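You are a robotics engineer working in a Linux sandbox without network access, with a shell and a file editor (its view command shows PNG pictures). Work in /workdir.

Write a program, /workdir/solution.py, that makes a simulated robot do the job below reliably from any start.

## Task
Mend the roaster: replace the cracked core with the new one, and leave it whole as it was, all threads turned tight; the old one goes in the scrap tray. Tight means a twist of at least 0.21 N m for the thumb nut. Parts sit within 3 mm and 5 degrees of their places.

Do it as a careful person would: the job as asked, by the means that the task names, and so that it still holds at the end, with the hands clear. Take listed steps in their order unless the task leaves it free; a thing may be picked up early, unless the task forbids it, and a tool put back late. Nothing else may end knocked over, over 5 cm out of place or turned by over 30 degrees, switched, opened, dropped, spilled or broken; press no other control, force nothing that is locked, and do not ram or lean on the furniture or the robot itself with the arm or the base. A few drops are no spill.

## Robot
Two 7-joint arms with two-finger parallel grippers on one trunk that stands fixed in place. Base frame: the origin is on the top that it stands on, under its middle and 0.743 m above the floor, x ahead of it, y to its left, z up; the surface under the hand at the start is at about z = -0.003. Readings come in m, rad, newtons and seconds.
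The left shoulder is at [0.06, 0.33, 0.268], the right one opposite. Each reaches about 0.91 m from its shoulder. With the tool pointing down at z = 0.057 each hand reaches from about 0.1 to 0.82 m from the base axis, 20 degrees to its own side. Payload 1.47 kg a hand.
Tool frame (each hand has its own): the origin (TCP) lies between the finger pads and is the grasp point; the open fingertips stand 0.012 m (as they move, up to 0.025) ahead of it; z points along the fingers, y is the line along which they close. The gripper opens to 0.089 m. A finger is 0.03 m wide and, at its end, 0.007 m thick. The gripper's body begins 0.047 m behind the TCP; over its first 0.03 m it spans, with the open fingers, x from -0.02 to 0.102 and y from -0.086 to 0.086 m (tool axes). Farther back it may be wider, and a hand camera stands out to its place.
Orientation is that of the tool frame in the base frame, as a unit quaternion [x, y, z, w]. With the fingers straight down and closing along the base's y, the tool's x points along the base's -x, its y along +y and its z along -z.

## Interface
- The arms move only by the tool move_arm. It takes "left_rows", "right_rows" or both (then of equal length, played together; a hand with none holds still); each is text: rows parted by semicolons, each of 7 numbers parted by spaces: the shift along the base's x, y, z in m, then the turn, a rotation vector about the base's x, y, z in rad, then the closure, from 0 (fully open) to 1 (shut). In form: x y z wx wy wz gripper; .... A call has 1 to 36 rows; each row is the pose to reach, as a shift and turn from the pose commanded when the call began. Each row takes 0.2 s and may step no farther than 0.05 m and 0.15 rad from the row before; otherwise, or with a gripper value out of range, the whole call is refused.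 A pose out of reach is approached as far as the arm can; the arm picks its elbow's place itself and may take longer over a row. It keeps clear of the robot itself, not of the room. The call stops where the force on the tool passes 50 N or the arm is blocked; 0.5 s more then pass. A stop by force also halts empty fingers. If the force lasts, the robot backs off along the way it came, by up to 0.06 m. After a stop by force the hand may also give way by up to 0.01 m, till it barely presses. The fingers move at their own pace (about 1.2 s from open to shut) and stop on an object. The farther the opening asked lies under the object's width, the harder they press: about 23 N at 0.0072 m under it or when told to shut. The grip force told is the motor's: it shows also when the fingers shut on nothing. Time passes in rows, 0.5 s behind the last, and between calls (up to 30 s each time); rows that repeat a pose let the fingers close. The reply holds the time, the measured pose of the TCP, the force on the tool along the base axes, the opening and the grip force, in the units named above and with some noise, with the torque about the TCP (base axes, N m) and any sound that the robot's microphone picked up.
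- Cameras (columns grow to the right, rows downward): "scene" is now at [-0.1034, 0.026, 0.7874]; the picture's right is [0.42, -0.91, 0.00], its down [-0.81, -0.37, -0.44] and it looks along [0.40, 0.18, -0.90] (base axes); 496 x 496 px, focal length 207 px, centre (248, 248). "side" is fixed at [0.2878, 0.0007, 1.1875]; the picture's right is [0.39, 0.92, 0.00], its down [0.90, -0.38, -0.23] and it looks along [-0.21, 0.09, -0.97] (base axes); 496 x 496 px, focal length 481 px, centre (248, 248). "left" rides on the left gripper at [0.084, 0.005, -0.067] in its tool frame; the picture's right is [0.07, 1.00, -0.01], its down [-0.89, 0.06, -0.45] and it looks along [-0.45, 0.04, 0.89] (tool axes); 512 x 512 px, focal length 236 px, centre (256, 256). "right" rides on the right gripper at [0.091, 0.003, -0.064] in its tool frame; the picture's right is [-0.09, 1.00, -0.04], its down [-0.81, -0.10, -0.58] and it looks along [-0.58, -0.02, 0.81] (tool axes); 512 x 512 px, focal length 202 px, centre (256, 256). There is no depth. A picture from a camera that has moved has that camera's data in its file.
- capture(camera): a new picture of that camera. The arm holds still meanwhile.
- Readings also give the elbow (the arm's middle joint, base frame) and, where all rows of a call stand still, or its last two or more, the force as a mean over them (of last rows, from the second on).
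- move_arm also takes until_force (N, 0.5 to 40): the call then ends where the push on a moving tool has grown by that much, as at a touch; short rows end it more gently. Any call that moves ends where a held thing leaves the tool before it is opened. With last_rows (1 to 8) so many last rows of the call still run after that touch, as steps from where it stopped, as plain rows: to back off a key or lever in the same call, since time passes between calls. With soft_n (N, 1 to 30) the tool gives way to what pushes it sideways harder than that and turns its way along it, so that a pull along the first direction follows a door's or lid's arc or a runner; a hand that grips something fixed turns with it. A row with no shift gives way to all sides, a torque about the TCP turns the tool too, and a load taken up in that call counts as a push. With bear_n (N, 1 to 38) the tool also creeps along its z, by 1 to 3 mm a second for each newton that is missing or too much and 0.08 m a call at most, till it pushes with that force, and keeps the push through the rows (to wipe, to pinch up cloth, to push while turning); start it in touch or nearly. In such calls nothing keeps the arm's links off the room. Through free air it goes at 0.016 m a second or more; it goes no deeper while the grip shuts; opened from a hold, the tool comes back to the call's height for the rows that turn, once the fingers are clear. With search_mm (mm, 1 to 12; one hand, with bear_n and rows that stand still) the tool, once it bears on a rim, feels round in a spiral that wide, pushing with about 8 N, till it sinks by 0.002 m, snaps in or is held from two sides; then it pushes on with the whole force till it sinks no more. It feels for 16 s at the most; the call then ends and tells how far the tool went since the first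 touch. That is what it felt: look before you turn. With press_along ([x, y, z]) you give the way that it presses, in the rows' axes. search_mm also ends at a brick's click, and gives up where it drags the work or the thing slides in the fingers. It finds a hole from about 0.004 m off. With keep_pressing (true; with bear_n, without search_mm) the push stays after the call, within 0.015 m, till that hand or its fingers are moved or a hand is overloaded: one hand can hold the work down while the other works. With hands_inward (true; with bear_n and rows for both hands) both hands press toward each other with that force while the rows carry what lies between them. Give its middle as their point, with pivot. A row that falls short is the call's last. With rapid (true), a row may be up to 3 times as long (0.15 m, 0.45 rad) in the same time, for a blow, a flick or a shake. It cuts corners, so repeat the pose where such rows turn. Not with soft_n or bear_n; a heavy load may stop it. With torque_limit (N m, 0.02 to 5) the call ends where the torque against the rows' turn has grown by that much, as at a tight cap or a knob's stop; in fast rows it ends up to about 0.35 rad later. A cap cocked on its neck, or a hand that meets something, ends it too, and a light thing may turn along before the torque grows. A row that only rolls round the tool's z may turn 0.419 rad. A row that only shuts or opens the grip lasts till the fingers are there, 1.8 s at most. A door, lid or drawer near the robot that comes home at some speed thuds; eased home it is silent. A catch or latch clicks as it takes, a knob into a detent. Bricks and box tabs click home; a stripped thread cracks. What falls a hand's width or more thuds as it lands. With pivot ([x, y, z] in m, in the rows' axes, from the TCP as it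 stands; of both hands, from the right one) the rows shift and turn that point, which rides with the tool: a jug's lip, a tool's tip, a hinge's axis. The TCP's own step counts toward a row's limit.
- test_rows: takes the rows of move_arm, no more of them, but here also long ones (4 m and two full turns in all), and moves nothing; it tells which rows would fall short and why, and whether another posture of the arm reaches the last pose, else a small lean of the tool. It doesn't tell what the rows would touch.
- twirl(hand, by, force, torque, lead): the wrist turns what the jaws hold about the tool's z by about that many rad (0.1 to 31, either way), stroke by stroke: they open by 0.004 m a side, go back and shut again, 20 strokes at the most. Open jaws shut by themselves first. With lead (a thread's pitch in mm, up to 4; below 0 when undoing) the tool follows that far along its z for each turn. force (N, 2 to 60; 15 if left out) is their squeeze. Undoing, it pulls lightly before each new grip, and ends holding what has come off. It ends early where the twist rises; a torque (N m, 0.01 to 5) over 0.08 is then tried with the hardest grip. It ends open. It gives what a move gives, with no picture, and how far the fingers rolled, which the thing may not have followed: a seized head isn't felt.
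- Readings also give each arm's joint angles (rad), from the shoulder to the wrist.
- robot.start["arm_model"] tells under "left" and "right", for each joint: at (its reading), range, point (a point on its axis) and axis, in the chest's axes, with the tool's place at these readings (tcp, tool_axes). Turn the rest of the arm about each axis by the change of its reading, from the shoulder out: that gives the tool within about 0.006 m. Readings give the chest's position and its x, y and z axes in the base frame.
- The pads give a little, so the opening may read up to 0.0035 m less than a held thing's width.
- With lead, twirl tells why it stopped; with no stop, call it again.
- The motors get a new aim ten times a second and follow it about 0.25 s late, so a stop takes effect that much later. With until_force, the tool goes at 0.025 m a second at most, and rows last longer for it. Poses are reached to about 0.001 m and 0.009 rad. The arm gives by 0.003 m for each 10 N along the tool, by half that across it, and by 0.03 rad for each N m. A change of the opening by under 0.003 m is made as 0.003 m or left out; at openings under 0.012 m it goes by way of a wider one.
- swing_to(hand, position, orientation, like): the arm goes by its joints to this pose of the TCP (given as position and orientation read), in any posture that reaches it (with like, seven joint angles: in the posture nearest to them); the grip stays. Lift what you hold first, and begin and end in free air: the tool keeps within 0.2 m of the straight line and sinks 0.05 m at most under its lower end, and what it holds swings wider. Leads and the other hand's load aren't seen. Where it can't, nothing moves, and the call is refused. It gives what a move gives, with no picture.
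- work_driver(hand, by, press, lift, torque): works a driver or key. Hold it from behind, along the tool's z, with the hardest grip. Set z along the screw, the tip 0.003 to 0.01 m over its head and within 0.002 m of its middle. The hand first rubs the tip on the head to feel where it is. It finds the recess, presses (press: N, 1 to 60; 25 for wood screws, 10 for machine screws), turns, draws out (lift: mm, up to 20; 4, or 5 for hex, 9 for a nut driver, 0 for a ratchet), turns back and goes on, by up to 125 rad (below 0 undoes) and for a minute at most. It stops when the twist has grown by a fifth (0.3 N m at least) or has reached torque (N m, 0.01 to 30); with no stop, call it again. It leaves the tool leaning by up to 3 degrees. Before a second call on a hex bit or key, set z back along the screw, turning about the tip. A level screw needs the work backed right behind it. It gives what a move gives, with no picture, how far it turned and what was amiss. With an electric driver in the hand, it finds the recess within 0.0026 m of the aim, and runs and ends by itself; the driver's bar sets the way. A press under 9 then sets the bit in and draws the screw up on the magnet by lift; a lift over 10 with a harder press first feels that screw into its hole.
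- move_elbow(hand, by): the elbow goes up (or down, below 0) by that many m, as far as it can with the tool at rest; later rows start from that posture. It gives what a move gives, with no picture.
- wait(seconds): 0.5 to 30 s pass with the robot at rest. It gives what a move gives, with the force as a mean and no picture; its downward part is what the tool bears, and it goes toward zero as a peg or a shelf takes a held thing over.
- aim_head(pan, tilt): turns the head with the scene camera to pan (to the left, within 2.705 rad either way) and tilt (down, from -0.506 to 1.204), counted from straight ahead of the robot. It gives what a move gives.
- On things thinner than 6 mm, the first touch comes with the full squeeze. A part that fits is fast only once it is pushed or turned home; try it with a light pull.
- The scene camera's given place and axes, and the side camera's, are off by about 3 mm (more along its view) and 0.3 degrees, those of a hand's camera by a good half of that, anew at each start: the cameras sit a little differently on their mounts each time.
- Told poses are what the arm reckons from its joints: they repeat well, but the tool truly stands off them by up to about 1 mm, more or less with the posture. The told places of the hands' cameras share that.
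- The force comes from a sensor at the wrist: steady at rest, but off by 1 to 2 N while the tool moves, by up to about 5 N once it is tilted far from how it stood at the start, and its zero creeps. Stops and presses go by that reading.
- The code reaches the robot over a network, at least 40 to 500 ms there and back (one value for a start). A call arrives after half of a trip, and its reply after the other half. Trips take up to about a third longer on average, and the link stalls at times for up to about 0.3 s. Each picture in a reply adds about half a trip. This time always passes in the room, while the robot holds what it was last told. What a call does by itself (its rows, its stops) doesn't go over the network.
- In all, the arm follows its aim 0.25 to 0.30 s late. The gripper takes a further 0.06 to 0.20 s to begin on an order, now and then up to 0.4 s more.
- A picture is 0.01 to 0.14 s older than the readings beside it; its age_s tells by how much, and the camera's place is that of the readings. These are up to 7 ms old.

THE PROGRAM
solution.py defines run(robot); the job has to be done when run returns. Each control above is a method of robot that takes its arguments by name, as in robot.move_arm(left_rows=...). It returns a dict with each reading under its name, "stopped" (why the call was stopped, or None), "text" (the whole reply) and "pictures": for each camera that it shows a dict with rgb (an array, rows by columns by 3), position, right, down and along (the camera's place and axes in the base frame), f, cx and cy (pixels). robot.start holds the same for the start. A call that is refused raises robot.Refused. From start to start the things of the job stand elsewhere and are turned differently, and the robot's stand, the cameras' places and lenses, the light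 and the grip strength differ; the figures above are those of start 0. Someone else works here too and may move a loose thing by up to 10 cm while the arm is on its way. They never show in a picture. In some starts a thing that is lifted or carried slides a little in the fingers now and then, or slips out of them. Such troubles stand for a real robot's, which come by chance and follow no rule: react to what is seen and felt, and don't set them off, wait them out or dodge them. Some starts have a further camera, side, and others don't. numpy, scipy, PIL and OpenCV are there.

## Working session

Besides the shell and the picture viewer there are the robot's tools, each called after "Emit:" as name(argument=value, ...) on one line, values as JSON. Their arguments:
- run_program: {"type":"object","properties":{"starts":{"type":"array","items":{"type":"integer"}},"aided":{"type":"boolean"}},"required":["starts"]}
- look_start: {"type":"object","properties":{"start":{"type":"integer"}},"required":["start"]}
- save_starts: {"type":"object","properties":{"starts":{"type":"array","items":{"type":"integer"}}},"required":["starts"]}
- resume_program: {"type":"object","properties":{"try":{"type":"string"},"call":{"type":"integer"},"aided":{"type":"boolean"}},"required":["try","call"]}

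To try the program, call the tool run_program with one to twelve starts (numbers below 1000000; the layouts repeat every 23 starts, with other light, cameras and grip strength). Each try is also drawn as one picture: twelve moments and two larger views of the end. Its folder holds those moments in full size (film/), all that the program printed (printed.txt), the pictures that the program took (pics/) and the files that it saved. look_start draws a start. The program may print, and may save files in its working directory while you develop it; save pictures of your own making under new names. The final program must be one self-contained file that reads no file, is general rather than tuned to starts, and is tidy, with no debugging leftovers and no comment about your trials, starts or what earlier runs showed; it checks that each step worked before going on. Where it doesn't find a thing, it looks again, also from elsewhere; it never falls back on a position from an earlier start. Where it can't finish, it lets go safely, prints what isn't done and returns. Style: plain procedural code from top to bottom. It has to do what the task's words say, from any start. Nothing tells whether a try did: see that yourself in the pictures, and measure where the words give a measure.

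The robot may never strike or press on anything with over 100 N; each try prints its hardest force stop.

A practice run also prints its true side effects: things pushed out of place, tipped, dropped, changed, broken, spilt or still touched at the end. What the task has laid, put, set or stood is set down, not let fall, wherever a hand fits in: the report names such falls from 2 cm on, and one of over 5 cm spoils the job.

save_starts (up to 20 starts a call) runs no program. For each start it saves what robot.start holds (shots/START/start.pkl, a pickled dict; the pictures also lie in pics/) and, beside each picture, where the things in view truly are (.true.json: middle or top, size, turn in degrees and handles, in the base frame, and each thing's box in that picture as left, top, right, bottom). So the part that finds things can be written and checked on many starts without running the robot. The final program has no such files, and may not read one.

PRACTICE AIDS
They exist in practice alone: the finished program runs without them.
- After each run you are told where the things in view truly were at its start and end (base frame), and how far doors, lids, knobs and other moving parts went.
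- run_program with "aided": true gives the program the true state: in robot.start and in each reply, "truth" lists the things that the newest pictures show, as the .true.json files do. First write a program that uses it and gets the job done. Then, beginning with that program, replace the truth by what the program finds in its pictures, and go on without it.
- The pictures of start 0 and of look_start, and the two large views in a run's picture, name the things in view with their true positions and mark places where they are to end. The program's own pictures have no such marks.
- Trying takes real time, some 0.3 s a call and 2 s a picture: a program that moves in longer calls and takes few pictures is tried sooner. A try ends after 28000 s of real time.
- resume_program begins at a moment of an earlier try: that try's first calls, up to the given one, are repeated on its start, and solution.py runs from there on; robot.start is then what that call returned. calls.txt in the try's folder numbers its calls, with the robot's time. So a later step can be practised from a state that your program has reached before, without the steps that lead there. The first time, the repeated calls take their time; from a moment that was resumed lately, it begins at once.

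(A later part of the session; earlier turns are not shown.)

```bash
cd /workdir && wc -l src/*.py dev/*.py dev/*.sh && cat src/10_model.py src/20_motion.py
```

```text
  235 src/10_model.py
  308 src/20_motion.py
  109 src/30_pictures.py
  137 src/35_parts.py
  216 src/36_fitting.py
  144 src/40_room.py
  147 src/50_looking.py
  251 src/60_handling.py
   99 src/70_nuts.py
   36 src/80_job.py
   79 dev/common.py
   23 dev/ed.py
   28 dev/fingers.py
   51 dev/kin.py
   28 dev/measure.py
   13 dev/mont.py
   22 dev/ortho.py
   12 dev/show.py
   74 dev/trace.py
    7 dev/build.sh
    3 dev/log.sh
 2022 total
"""Mend the roaster: strip it, scrap the cracked core, fit the new one, rebuild it."""

import cv2
import numpy as np
from scipy import ndimage
from scipy.sparse.csgraph import dijkstra
from scipy.spatial.distance import cdist
from scipy.spatial.transform import Rotation

STATE = {}   # the robot, the table and the roaster's measures
ARMS = {}    # for each hand: its aim, readings, camera and load
THINGS = {}  # for each part of the roaster: where it is
SHAPES = {}  # for each other thing in the room: the blocks that stand for it


# ---------------------------------------------------------------- geometry

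UP = np.array([0.0, 0.0, 1.0])


def about(vector):
    """The rotation matrix of a rotation vector."""
    return Rotation.from_rotvec(vector).as_matrix()


def turn_between(first, second):
    """The rotation vector that takes the first axes to the second."""
    return Rotation.from_matrix(second @ np.swapaxes(first, -1, -2)).as_rotvec()


def pointing_down(yaw, lean=0.0):
    """Tool axes with the fingers down and the camera toward yaw.

    A lean tips the hand about its closing line, the wrist toward the camera.
    """
    return about(UP * yaw) @ about([0.0, lean, 0.0]) @ np.diag([1.0, -1.0, -1.0])


def heading(angle):
    return np.array([np.cos(angle), np.sin(angle), 0.0])


def bearing(vector):
    return np.arctan2(vector[1], vector[0])


def wrapped(angle, period=2 * np.pi):
    return (angle + period / 2) % period - period / 2


def at_height(point, z):
    return np.array([point[0], point[1], z])


def apart(first, second):
    """The level distance between two points."""
    return np.hypot(first[0] - second[0], first[1] - second[1])


# --------------------------------------------------------------- arm model

SIDE = {"left": 1.0, "right": -1.0}
OTHER = {"left": "right", "right": "left"}
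FULL_GAP = 0.0887
FLANGE_TO_TCP = 0.1498
JOINT_STEPS = np.array([[0, 0, 0], [0, 0, 0], [0, 0, 0.293], [0.0525, 0, 0],
                        [-0.0775, 0, 0.3425], [0, 0, 0], [-0.076, 0, 0.097]])
JOINT_WEIGHTS = np.array([1.0, 1.2, 0.8, 0.8, 0.4, 0.4, 0.3])
# Balls (link, x, y, z, radius) round the right arm; the left is its mirror image.
LINK_BALLS = np.array([
    [0, 0, 0, -0.24, 0.064], [0, -0.06, 0, -0.235, 0.03], [0, 0, 0, -0.18, 0.054],
    [0, 0, 0, -0.12, 0.05], [1, 0, 0, -0.06, 0.051], [1, 0, 0, 0, 0.053],
    [2, 0, 0.04, 0, 0.053], [2, 0, 0.072, 0, 0.055], [2, 0, 0.075, 0.06, 0.05],
    [2, 0, 0.07, 0.115, 0.052], [2, 0, 0.03, 0.115, 0.05], [2, 0, 0, 0.105, 0.048],
    [2, 0, 0, 0.16, 0.047], [3, 0, 0, -0.085, 0.047], [3, 0.01, 0.01, -0.04, 0.048],
    [3, 0.0525, 0.025, 0, 0.052], [3, 0.0525, -0.02, 0, 0.048], [4, 0, -0.063, 0, 0.053],
    [4, -0.038, -0.063, 0.042, 0.048], [4, -0.0775, -0.063, 0.085, 0.051],
    [4, -0.0775, 0, 0.09, 0.046], [4, -0.0775, 0, 0.145, 0.044], [5, 0, 0, -0.145, 0.044],
    [5, 0, -0.025, -0.105, 0.038], [5, 0, -0.062, -0.055, 0.034], [5, 0, -0.05, 0, 0.048],
    [6, 0, 0.015, 0, 0.048], [6, -0.04, 0.01, 0.012, 0.044], [6, -0.076, 0, 0.015, 0.045],
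    [6, -0.076, 0, 0.065, 0.04]])
# Where the balls of each section begin; the hand's follow the links'.
UPPER_ARM, FOREARM, WRIST, BERTH, BODY, FINGERS = 6, 14, 23, 30, 32, 39
SELF_MARGIN = 0.008
MAST_BALLS = np.array([[-0.01 - 0.145 * t, 0, 0.13 + 0.55 * t, 0.022]
                       for t in np.linspace(0, 1, 18)] + [[-0.135, 0, 0.8, 0.08]])


def chain(hand, joints):
    """Axes and origins of the eight links and the tool, for rows of joint angles."""
    joints = np.atleast_2d(joints)
    axes = np.empty((len(joints), 9, 3, 3))
    origins = np.empty((len(joints), 9, 3))
    axes[:, 0], origins[:, 0] = np.eye(3), ARMS[hand]["shoulder"]
    for i in range(7):
        origins[:, i + 1] = origins[:, i] + axes[:, i] @ JOINT_STEPS[i]
        a, b, sign = (2, 0, 1.0) if i % 2 else (0, 1, -SIDE[hand])
        cos, sin = np.cos(joints[:, i, None]), np.sin(sign * joints[:, i, None])
        axes[:, i + 1] = axes[:, i]
        axes[:, i + 1, :, a] = cos * axes[:, i, :, a] + sin * axes[:, i, :, b]
        axes[:, i + 1, :, b] = cos * axes[:, i, :, b] - sin * axes[:, i, :, a]
    axes[:, 8] = axes[:, 7] * [-1, -1, 1]
    origins[:, 8] = origins[:, 7] + FLANGE_TO_TCP * axes[:, 7, :, 2]
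    return axes, origins


def solve_joints(hand, joints, position, tool, steps):
    """Bring each row of joint angles to a pose by the least motion; also gives the miss."""
    joints = np.atleast_2d(joints)
    for step in range(steps + 1):
        axes, origins = chain(hand, joints)
        miss = np.c_[position - origins[:, 8], turn_between(axes[:, 8], tool)]
        if step == steps:
            break
        spins = -SIDE[hand] * axes[:, 1:8, :, 2]
        spins[:, 1::2] = axes[:, 2:8:2, :, 1]
        effects = np.concatenate([np.cross(spins, origins[:, 8:] - origins[:, 1:8]), spins], 2)
        normal = effects.transpose(0, 2, 1) @ effects + 1e-4 * np.eye(6)
        change = (effects @ np.linalg.solve(normal, miss[..., None]))[..., 0]
        change /= np.maximum(1.0, 2.0 * np.abs(change).max(1, keepdims=True))
        joints = np.clip(joints + change, *ARMS[hand]["range"])
    return joints, np.linalg.norm(miss, axis=1)


def levelled(hand, joints):
    """The same postures with the wrist bent so that the fingers point down."""
    joints = joints.copy()
    down = -chain(hand, joints)[0][:, 4, 2]
    joints[:, 4] = -SIDE[hand] * np.arctan2(down[:, 1], down[:, 0])
    joints[:, 5] = np.arccos(np.clip(down[:, 2], -1, 1))
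    return joints


def random_postures(hand, count):
    low = [-2.95, -1.6, -2.95, 0.9, 0, 0, -2.9]
    high = [2.95, 1.6, 2.95, 3.05, 0, 0, 2.9]
    return levelled(hand, STATE["dice"].uniform(low, high, (count, 7)))


def tip_reach(gap):
    """How far the fingertips stand ahead of the TCP at an opening."""
    return np.sqrt(0.055 ** 2 - (gap / 2 - 0.0089) ** 2) - 0.030


def hand_balls(hand, gap):
    """Balls (x, y, z, radius) round the hand, in tool axes.

    The first two are the berth that the robot keeps from itself; then come
    the camera and the body, and last the fingers.
    """
    y, z = gap / 2, tip_reach(gap)
    camera = ARMS[hand]["eye"] + [0.004, 0.0, -0.008]
    middle = [[0, 0, -0.09, 0.066], [*camera, 0.035],
              [*camera, 0.02], [0.065, 0, -0.095, 0.016], [0, 0, -0.128, 0.042]]
    side = np.array([[0, 0.024, -0.088, 0.034], [0, y / 2 + 0.043, -0.07, 0.022],
                     [0, y + 0.02, z - 0.06, 0.018], [0, y + 0.002, z - 0.03, 0.015],
                     [0.009, y + 0.003, z - 0.006, 0.006], [-0.009, y + 0.003, z - 0.006, 0.006]])
    return np.vstack([middle, np.c_[side, side * [1, -1, 1, 1]].reshape(-1, 4)])


def arm_balls(hand, joints=None, outfit=None):
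    """Centres and radii of the balls round an arm; the outfit is its hand and load."""
    joints = ARMS[hand]["joints"] if joints is None else joints
    outfit = outfit_of(hand) if outfit is None else outfit
    balls = np.vstack([LINK_BALLS * [1, 1, -SIDE[hand], 1, 1],
                       np.c_[np.full(len(outfit), 8), outfit]])
    links = balls[:, 0].astype(int)
    axes, origins = chain(hand, joints)
    centres = origins[:, links] + np.einsum("nkij,kj->nki", axes[:, links], balls[:, 1:4])
    return centres, balls[:, 4]


def outfit_of(hand):
    balls = [hand_balls(hand, ARMS[hand]["gap"])]
    for name in parts_that_are(hand):
        load = STATE["scale"] * np.array(kind_of(name)["balls"])
        balls.append(np.c_[THINGS[name]["place"] + load[:, :3] @ THINGS[name]["axes"].T, load[:, 3]])
    return np.vstack(balls)


def block(centre, top, radius=0.0, length=0.0, width=0.0, yaw=0.0, foot=-1.0):
    """An upright box, grown by a radius; with no length or width it is a cylinder."""
    return [centre[0], centre[1], yaw, length / 2, width / 2, radius, foot, top]


def block_distances(points, blocks):
    """The distance from each point to each block."""
    x, y, yaw, half_length, half_width, radius, foot, top = np.array(blocks, np.float32).T
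    points = points.astype(np.float32)[..., None]
    dx, dy, z = points[..., 0, :] - x, points[..., 1, :] - y, points[..., 2, :]
    along = np.abs(dx * np.cos(yaw) + dy * np.sin(yaw)) - half_length
    across = np.abs(dy * np.cos(yaw) - dx * np.sin(yaw)) - half_width
    level = corner_distance(along, across) - radius
    return corner_distance(level, np.maximum(foot - z, z - top))


def corner_distance(first, second):
    outside = np.sqrt(np.maximum(first, 0) ** 2 + np.maximum(second, 0) ** 2)
    return outside + np.minimum(np.maximum(first, second), 0)


def ball_distances(centres, radii, others, other_radii):
    """For each posture, the least gap between its balls and some other balls."""
    gaps = (cdist(centres.reshape(-1, 3), others) - other_radii).min(1)
    return (gaps.reshape(centres.shape[:2]) - radii).min(1)


def obstacles(skip=()):
    standing = {name: thing["blocks"] for name, thing in THINGS.items() if thing["where"] not in ARMS}
    return [b for name, blocks in {**SHAPES, **standing}.items() if name not in skip for b in blocks]


def slack(hand, joints, outfit, skip=(), alone=False):
    """For each posture, the room to spare beyond the safety margins, in m.

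    The fingers and their load may touch the things named in skip; alone
    leaves out the moving links of the other arm.
    """
    joints = np.atleast_2d(joints)
    centres, radii = arm_balls(hand, joints, outfit)
    gaps = []
    for part, left_out, margin in ((slice(UPPER_ARM, BERTH), (), 0.01), (slice(BODY, FINGERS), (), 0.003),
                                   (slice(FINGERS, None), skip, 0.003)):
        nearest = np.minimum(block_distances(centres[:, part], obstacles(left_out)).min(2),
                             clutter_distances(centres[:, part]))
        gaps.append((nearest - radii[part]).min(1) - margin)
    others, other_radii = arm_balls(OTHER[hand])
    fixed = np.vstack([np.c_[others[0], other_radii][:UPPER_ARM if alone else None], MAST_BALLS])
    gaps.append(ball_distances(centres[:, UPPER_ARM:], radii[UPPER_ARM:], fixed[:, :3], fixed[:, 3])
                - SELF_MARGIN)
    own = np.linalg.norm(centres[:, WRIST:, None] - centres[:, None, :FOREARM], axis=3)
    gaps.append((own - radii[WRIST:, None] - radii[:FOREARM]).min((1, 2)) - SELF_MARGIN)
    low, high = ARMS[hand]["range"]
    gaps.append(0.15 * (np.minimum(joints - low, high - joints).min(1) - 0.08))
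    return np.min(gaps, axis=0)


# ------------------------------------------------------------------ motion

class Setback(Exception):
    """A step did not work out."""


def take_in(reply):
    """Keep the readings of a reply."""
    for hand, arm in ARMS.items():
        if hand + "_position" in reply:
            arm.update(position=np.array(reply[hand + "_position"]),
                       tool=Rotation.from_quat(reply[hand + "_orientation"]).as_matrix(),
                       joints=np.array(reply[hand + "_joint angles"]),
                       gap=reply[hand + "_finger_gap"], squeeze=reply[hand + "_grip_force"],
                       force=np.array(reply.get(hand + "_mean force", reply[hand + "_wrist_force"])),
                       moment=np.array(reply[hand + "_moment"]))
    return reply


def call(control, **arguments):
    try:
        return take_in(getattr(STATE["robot"], control)(**arguments))
    except STATE["robot"].Refused as refusal:
        raise Setback(f"{control} was refused: {refusal}") from None


def grips(hand, name):
    """Whether the opening and the squeeze are those of a hold on the part."""
    arm = ARMS[hand]
    return arm["squeeze"] > 8 and abs(arm["gap"] - STATE["scale"] * kind_of(name)["width"]) < 0.006


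def checked(hand, reply):
    """A reply, provided that it tells of no stop but one asked for and of no lost load."""
    if reply["stopped"] and "asked" not in reply["stopped"]:
        raise Setback(f"the {hand} arm was {reply['stopped']}")
    for name in parts_that_are(hand):
        if not grips(hand, name):
            raise Setback(f"the {name} has left the {hand} hand")
    return reply


def note_aim(hand, position, tool):
    """Keep the pose that rows start from: the one last asked for, unless the arm did not get there."""
    arm = ARMS[hand]
    there = (np.linalg.norm(position - arm["position"]) < 0.004
             and np.linalg.norm(turn_between(tool, arm["tool"])) < 0.025)
    arm["aim"], arm["aimed tool"] = (position, tool) if there else (arm["position"], arm["tool"])


def closure_for(gap):
    return float(np.clip(1 - gap / FULL_GAP, 0, 1))


def play(hand, rows, **options):
    """Run rows of shift, turn and closure with one hand."""
    arm, last = ARMS[hand], np.array(rows[-1])
    text = "; ".join(" ".join(f"{value:.5f}" for value in row) for row in rows)
    reply = call("move_arm", **{hand + "_rows": text}, **options)
    arm["closure"], shift = last[6], last[:3]
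    if not reply["stopped"]:
        note_aim(hand, arm["aim"] + shift, about(last[3:6]) @ arm["aimed tool"])
    elif "row's line" in reply["stopped"]:
        done = (arm["position"] - arm["aim"]) @ shift / (shift @ shift + 1e-12)
        note_aim(hand, arm["aim"] + done * shift, arm["aimed tool"])
    else:
        note_aim(hand, arm["position"], arm["tool"])
    return checked(hand, reply)


def move(hand, position=None, tool=None, gap=None, step=0.04, rest=0, **options):
    """Go straight to a pose; rest is the number of still rows at the end."""
    arm = ARMS[hand]
    shift = np.zeros(3) if position is None else position - arm["aim"]
    turn = np.zeros(3) if tool is None else turn_between(arm["aimed tool"], tool)
    closure = arm["closure"] if gap is None else closure_for(gap)
    count = max(np.linalg.norm(shift) / step, np.linalg.norm(turn) / 0.14)
    count = int(np.clip(np.ceil(count), 1, 36 - rest))
    shares = np.r_[np.arange(1, count + 1) / count, np.ones(rest)]
    return play(hand, [[*(shift * s), *(turn * s), closure] for s in shares], **options)


def rise(hand, distance, step=0.02, **options):
    return move(hand, ARMS[hand]["aim"] + UP * distance, step=step, **options)


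def lower(hand, distance, step=0.0015):
    """Go down by a distance at most; True where something is felt, twice over, on the way."""
    bottom = ARMS[hand]["position"][2] - distance
    for _ in range(3):
        height = ARMS[hand]["aim"][2]
        if not rise(hand, bottom - height, step, until_force=3.0)["stopped"]:
            return False
        if ARMS[hand]["position"][2] > height - 0.001:
            break
    return True


def seed_postures(hand, positions, tools):
    """For each pose, a random posture that nearly reaches it."""
    pool = random_postures(hand, 4000)
    axes, origins = chain(hand, pool)
    have, want = origins[:, 8] - ARMS[hand]["shoulder"], positions - ARMS[hand]["shoulder"]
    misfit = cdist(np.c_[np.hypot(*want.T[:2]), want[:, 2]], np.c_[np.hypot(*have.T[:2]), have[:, 2]])
    nearest = np.argpartition(misfit, 60, axis=1)
    pick = nearest[np.arange(len(want)), STATE["dice"].integers(60, size=len(want))]
    swivel = bearing(want.T) - bearing(have[pick].T)
    roll = bearing(tools[:, :, 0].T) - bearing(axes[pick, 8, :, 0].T) - swivel
    seeds = pool[pick]
    seeds[:, 0] = wrapped(seeds[:, 0] - SIDE[hand] * swivel)
    seeds[:, 6] = wrapped(seeds[:, 6] + SIDE[hand] * roll)
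    return seeds


def follow(hand, joints, positions, tools):
    """The postures that rows pass through, from each start along its list of poses."""
    sweep, worst = [], 0.0
    for k in range(positions.shape[1]):
        before = max(k - 1, 0)
        shift = positions[:, k] - positions[:, before]
        turn = turn_between(tools[:, before], tools[:, k])
        count = int(max(np.abs(shift).max() / 0.045, np.abs(turn).max() / 0.35)) + 1
        for share in np.arange(1, count + 1) / count:
            joints, miss = solve_joints(hand, joints, positions[:, before] + share * shift,
                                        about(share * turn) @ tools[:, before], 3 if k else 7)
            sweep.append(joints)
            worst = np.maximum(worst, miss)
    return np.stack(sweep, 1), worst < 0.002


def best_plan(hand, ways, outfit, skip=(), costs=0.0, ample=0.025, tries=400):
    """The best of several ways (lists of poses), with a posture that keeps it clear.

    Gives None where none is clear.
    """
    index = np.resize(np.arange(len(ways)), max(tries, 4 * len(ways)))
    positions = np.array([[pose[0] for pose in way] for way in ways])[index]
    tools = np.array([[pose[1] for pose in way] for way in ways])[index]
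    seeds = seed_postures(hand, positions[:, 0], tools[:, 0])
    seeds[:len(ways)] = ARMS[hand]["joints"]
    sweeps, reached = follow(hand, seeds, positions, tools)
    room = np.where(reached, ample, -1.0)
    for k in range(sweeps.shape[1]):
        open_ = np.flatnonzero(room > 0)
        if len(open_) == 0:
            return None
        room[open_] = np.minimum(room[open_], slack(hand, sweeps[open_, k], outfit, skip, alone=True))
    journey = np.linalg.norm((sweeps[:, 0] - ARMS[hand]["joints"]) * JOINT_WEIGHTS, axis=1)
    writhing = np.abs(np.diff(sweeps[:, :, :6], axis=1)).max(2).sum(1)
    score = (room - 0.002 * journey - 0.002 * writhing - 0.001 * sweeps[:, 0, 4] ** 2
             - np.broadcast_to(costs, len(ways))[index])
    best = np.where(room > 0, score, -np.inf).argmax()
    if room[best] <= 0:
        return None
    return {"hand": hand, "index": index[best], "way": ways[index[best]], "sweep": sweeps[best],
            "room": room[best], "score": score[best], "outfit": outfit, "skip": skip}


def between(first, second):
    count = int(np.linalg.norm((second - first) * JOINT_WEIGHTS) / 0.035) + 3
    return np.linspace(first, second, count)


def swing_is_clear(hand, first, second, ends, outfit, alone):
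    """Whether a swing keeps its distance, and a load upright; ends are its ends' slack."""
    path = between(first, second)
    axes, origins = chain(hand, path)
    tcp, lean = origins[:, 8], np.arccos(np.clip(-axes[:, 8, 2, 2], -1, 1))
    # With the upper arm upright the robot cannot trade joint 1 against joint 3.
    traded = abs((second - first) @ [1, 0, -1, 0, 0, 0, 0]) * np.mean(np.abs(path[:, 1]) < 0.12)
    if (traded > 0.4 or apart(tcp.T, ARMS[hand]["shoulder"]).min() < 0.11
            or tcp[:, 2].min() < min(tcp[0, 2], tcp[-1, 2]) - 0.035
            or cdist(tcp, np.linspace(tcp[0], tcp[-1], 12)).min(1).max() > 0.16
            or lean.max() > max(lean[0], lean[-1]) + (0.2 if parts_that_are(hand) else 0.9)):
        return False
    steps = 0.003 * np.arange(len(path)) - 0.004
    wanted = np.minimum(0.015, np.minimum(ends[0] + steps, ends[1] + steps[::-1]))
    wanted = np.minimum(wanted, max(min(ends) - 0.002, 0.006))
    return all((slack(hand, path[part], outfit, alone=alone) >= wanted[part]).all()
               for part in (slice(2, None, 5), slice(None)))


def find_route(hand, goal, alone):
    """Postures to swing through to reach the goal, from a random road map."""
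    start, outfit, dice = ARMS[hand]["joints"], outfit_of(hand), STATE["dice"]
    nodes = np.array([start, goal])
    room = slack(hand, nodes, outfit, alone=alone)
    axes, origins = chain(hand, nodes)
    fresh = np.vstack([solve_joints(hand, nodes, origins[:, 8] + UP * rise, axes[:, 8], 6)[0]
                       for rise in (0.04, 0.08, 0.13, 0.19, 0.26)])
    verdicts = {}
    for _ in range(6):
        fresh_room = slack(hand, fresh, outfit, alone=alone)
        keep = fresh_room > min(0.015, max(room[:2].min(), 0.004))
        nodes, room = np.vstack([nodes, fresh[keep]]), np.r_[room, fresh_room[keep]]
        lengths = cdist(nodes * JOINT_WEIGHTS, nodes * JOINT_WEIGHTS)
        costs = 0.3 + lengths + 0.002 * len(nodes) * lengths ** 2
        for (a, b), clear in verdicts.items():
            costs[a, b] = costs[b, a] = (0.3 + lengths[a, b]) * clear
        for _ in range(40):
            previous = dijkstra(costs, indices=1, return_predecessors=True)[1]
            if previous[0] < 0:
                break
            stops = [0]
            while stops[-1] != 1:
                stops.append(previous[stops[-1]])
            legs = list(zip(stops, stops[1:]))
            for a, b in legs:
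                if (a, b) not in verdicts:
                    clear = swing_is_clear(hand, nodes[a], nodes[b], room[[a, b]], outfit, alone)
                    verdicts[a, b] = clear
                    costs[a, b] = costs[b, a] = (0.3 + lengths[a, b]) * clear
            if all(verdicts[leg] for leg in legs):
                return shortened(hand, nodes[stops], room[stops], outfit, alone)
        share = dice.uniform(-0.1, 1.1, (200, 1))
        spread = dice.uniform(0.1, 0.8, (200, 1)) * dice.normal(size=(200, 7))
        fresh = levelled(hand, start + share * (goal - start) + spread)
        fresh = np.vstack([fresh, random_postures(hand, 60)])
    return None


def shortened(hand, stops, room, outfit, alone):
    """A route without the stops that can be passed by."""
    route, here = [], 0
    while here < len(stops) - 1:
        here = next(k for k in range(len(stops) - 1, here, -1) if k == here + 1
                    or swing_is_clear(hand, stops[here], stops[k], room[[here, k]], outfit, alone))
        route.append(stops[here])
    return route


def swing_along(hand, route):
    """Swing through the stops of a route; False where the arm strays from it."""
    stops = [ARMS[hand]["joints"], *route]
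    for first, second in zip(stops, stops[1:]):
        parts = int(np.abs(second - first)[:6].max() / 1.3) + 1
        for joints in np.linspace(first, second, parts + 1)[1:]:
            axes, origins = chain(hand, joints)
            orientation = Rotation.from_matrix(axes[0, 8]).as_quat()
            reply = call("swing_to", hand=hand, position=origins[0, 8].round(5).tolist(),
                         orientation=orientation.round(6).tolist(), like=joints.round(4).tolist())
            note_aim(hand, origins[0, 8], axes[0, 8])
            checked(hand, reply)
            if np.abs(ARMS[hand]["joints"] - joints).max() > 0.14:
                return False
    return True


def make_way(hand, postures, outfit):
    """Take the other arm out of the space that this one needs for some postures."""
    other = OTHER[hand]
    centres, radii = arm_balls(hand, postures, outfit)
    needed = (centres[:, UPPER_ARM:].reshape(-1, 3), np.tile(radii[UPPER_ARM:], len(postures)))

    def distances(joints):
        own, own_radii = arm_balls(other, joints)
        return np.concatenate([ball_distances(own[k:k + 40, UPPER_ARM:], own_radii[UPPER_ARM:], *needed)
                               for k in range(0, len(own), 40)])

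    now = ARMS[other]["joints"]
    present = distances(now)[0]
    if present > 0.045:
        return
    near = levelled(other, now + STATE["dice"].normal(size=(300, 7)) * 0.6)
    rests = np.vstack([near, random_postures(other, 300)])
    rests[:, 6] = np.clip(now[6], -2.7, 2.7)
    room = slack(other, rests, outfit_of(other))
    fit = (room > 0.004) & (chain(other, rests)[1][:, 8, 2] > 0.2)
    rests, room = rests[fit], room[fit]
    gaps = distances(rests)
    score = (np.minimum(gaps, 0.07) + 0.2 * np.minimum(gaps, 0.15) + np.minimum(room, 0.025)
             - 0.008 * np.linalg.norm((rests - now) * JOINT_WEIGHTS, axis=1))
    for k in np.argsort(-score)[:4]:
        if gaps[k] > present + 0.008:
            route = find_route(other, rests[k], alone=False)
            if route is not None:
                swing_along(other, route)
                return
    if present < SELF_MARGIN:
        raise Setback(f"the {other} arm cannot get out of the way")


def travel(plan):
    """Swing to the beginning of a plan, with the other arm out of the way."""
    hand = plan["hand"]
    for _ in range(5):
        route = find_route(hand, plan["sweep"][0], alone=True)
        if route is None:
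            break
        stops = [ARMS[hand]["joints"], *route]
        path = np.vstack([between(a, b)[::4] for a, b in zip(stops, stops[1:])] + [plan["sweep"]])
        make_way(hand, path, np.vstack([outfit_of(hand), plan["outfit"]]))
        if swing_along(hand, route) or still_clear(plan):
            return
    raise Setback(f"the {hand} arm finds no clear route")


def still_clear(plan):
    """Whether the hand is at a plan's beginning, in a posture that serves as well."""
    hand = plan["hand"]
    positions, tools = (np.array([part]) for part in zip(*plan["way"]))
    if np.linalg.norm(positions[0, 0] - ARMS[hand]["position"]) > 0.005:
        return False
    sweeps, reached = follow(hand, ARMS[hand]["joints"], positions, tools)
    room = slack(hand, sweeps[0], plan["outfit"], plan["skip"]).min()
    return reached[0] and room > plan["room"] / 2
```

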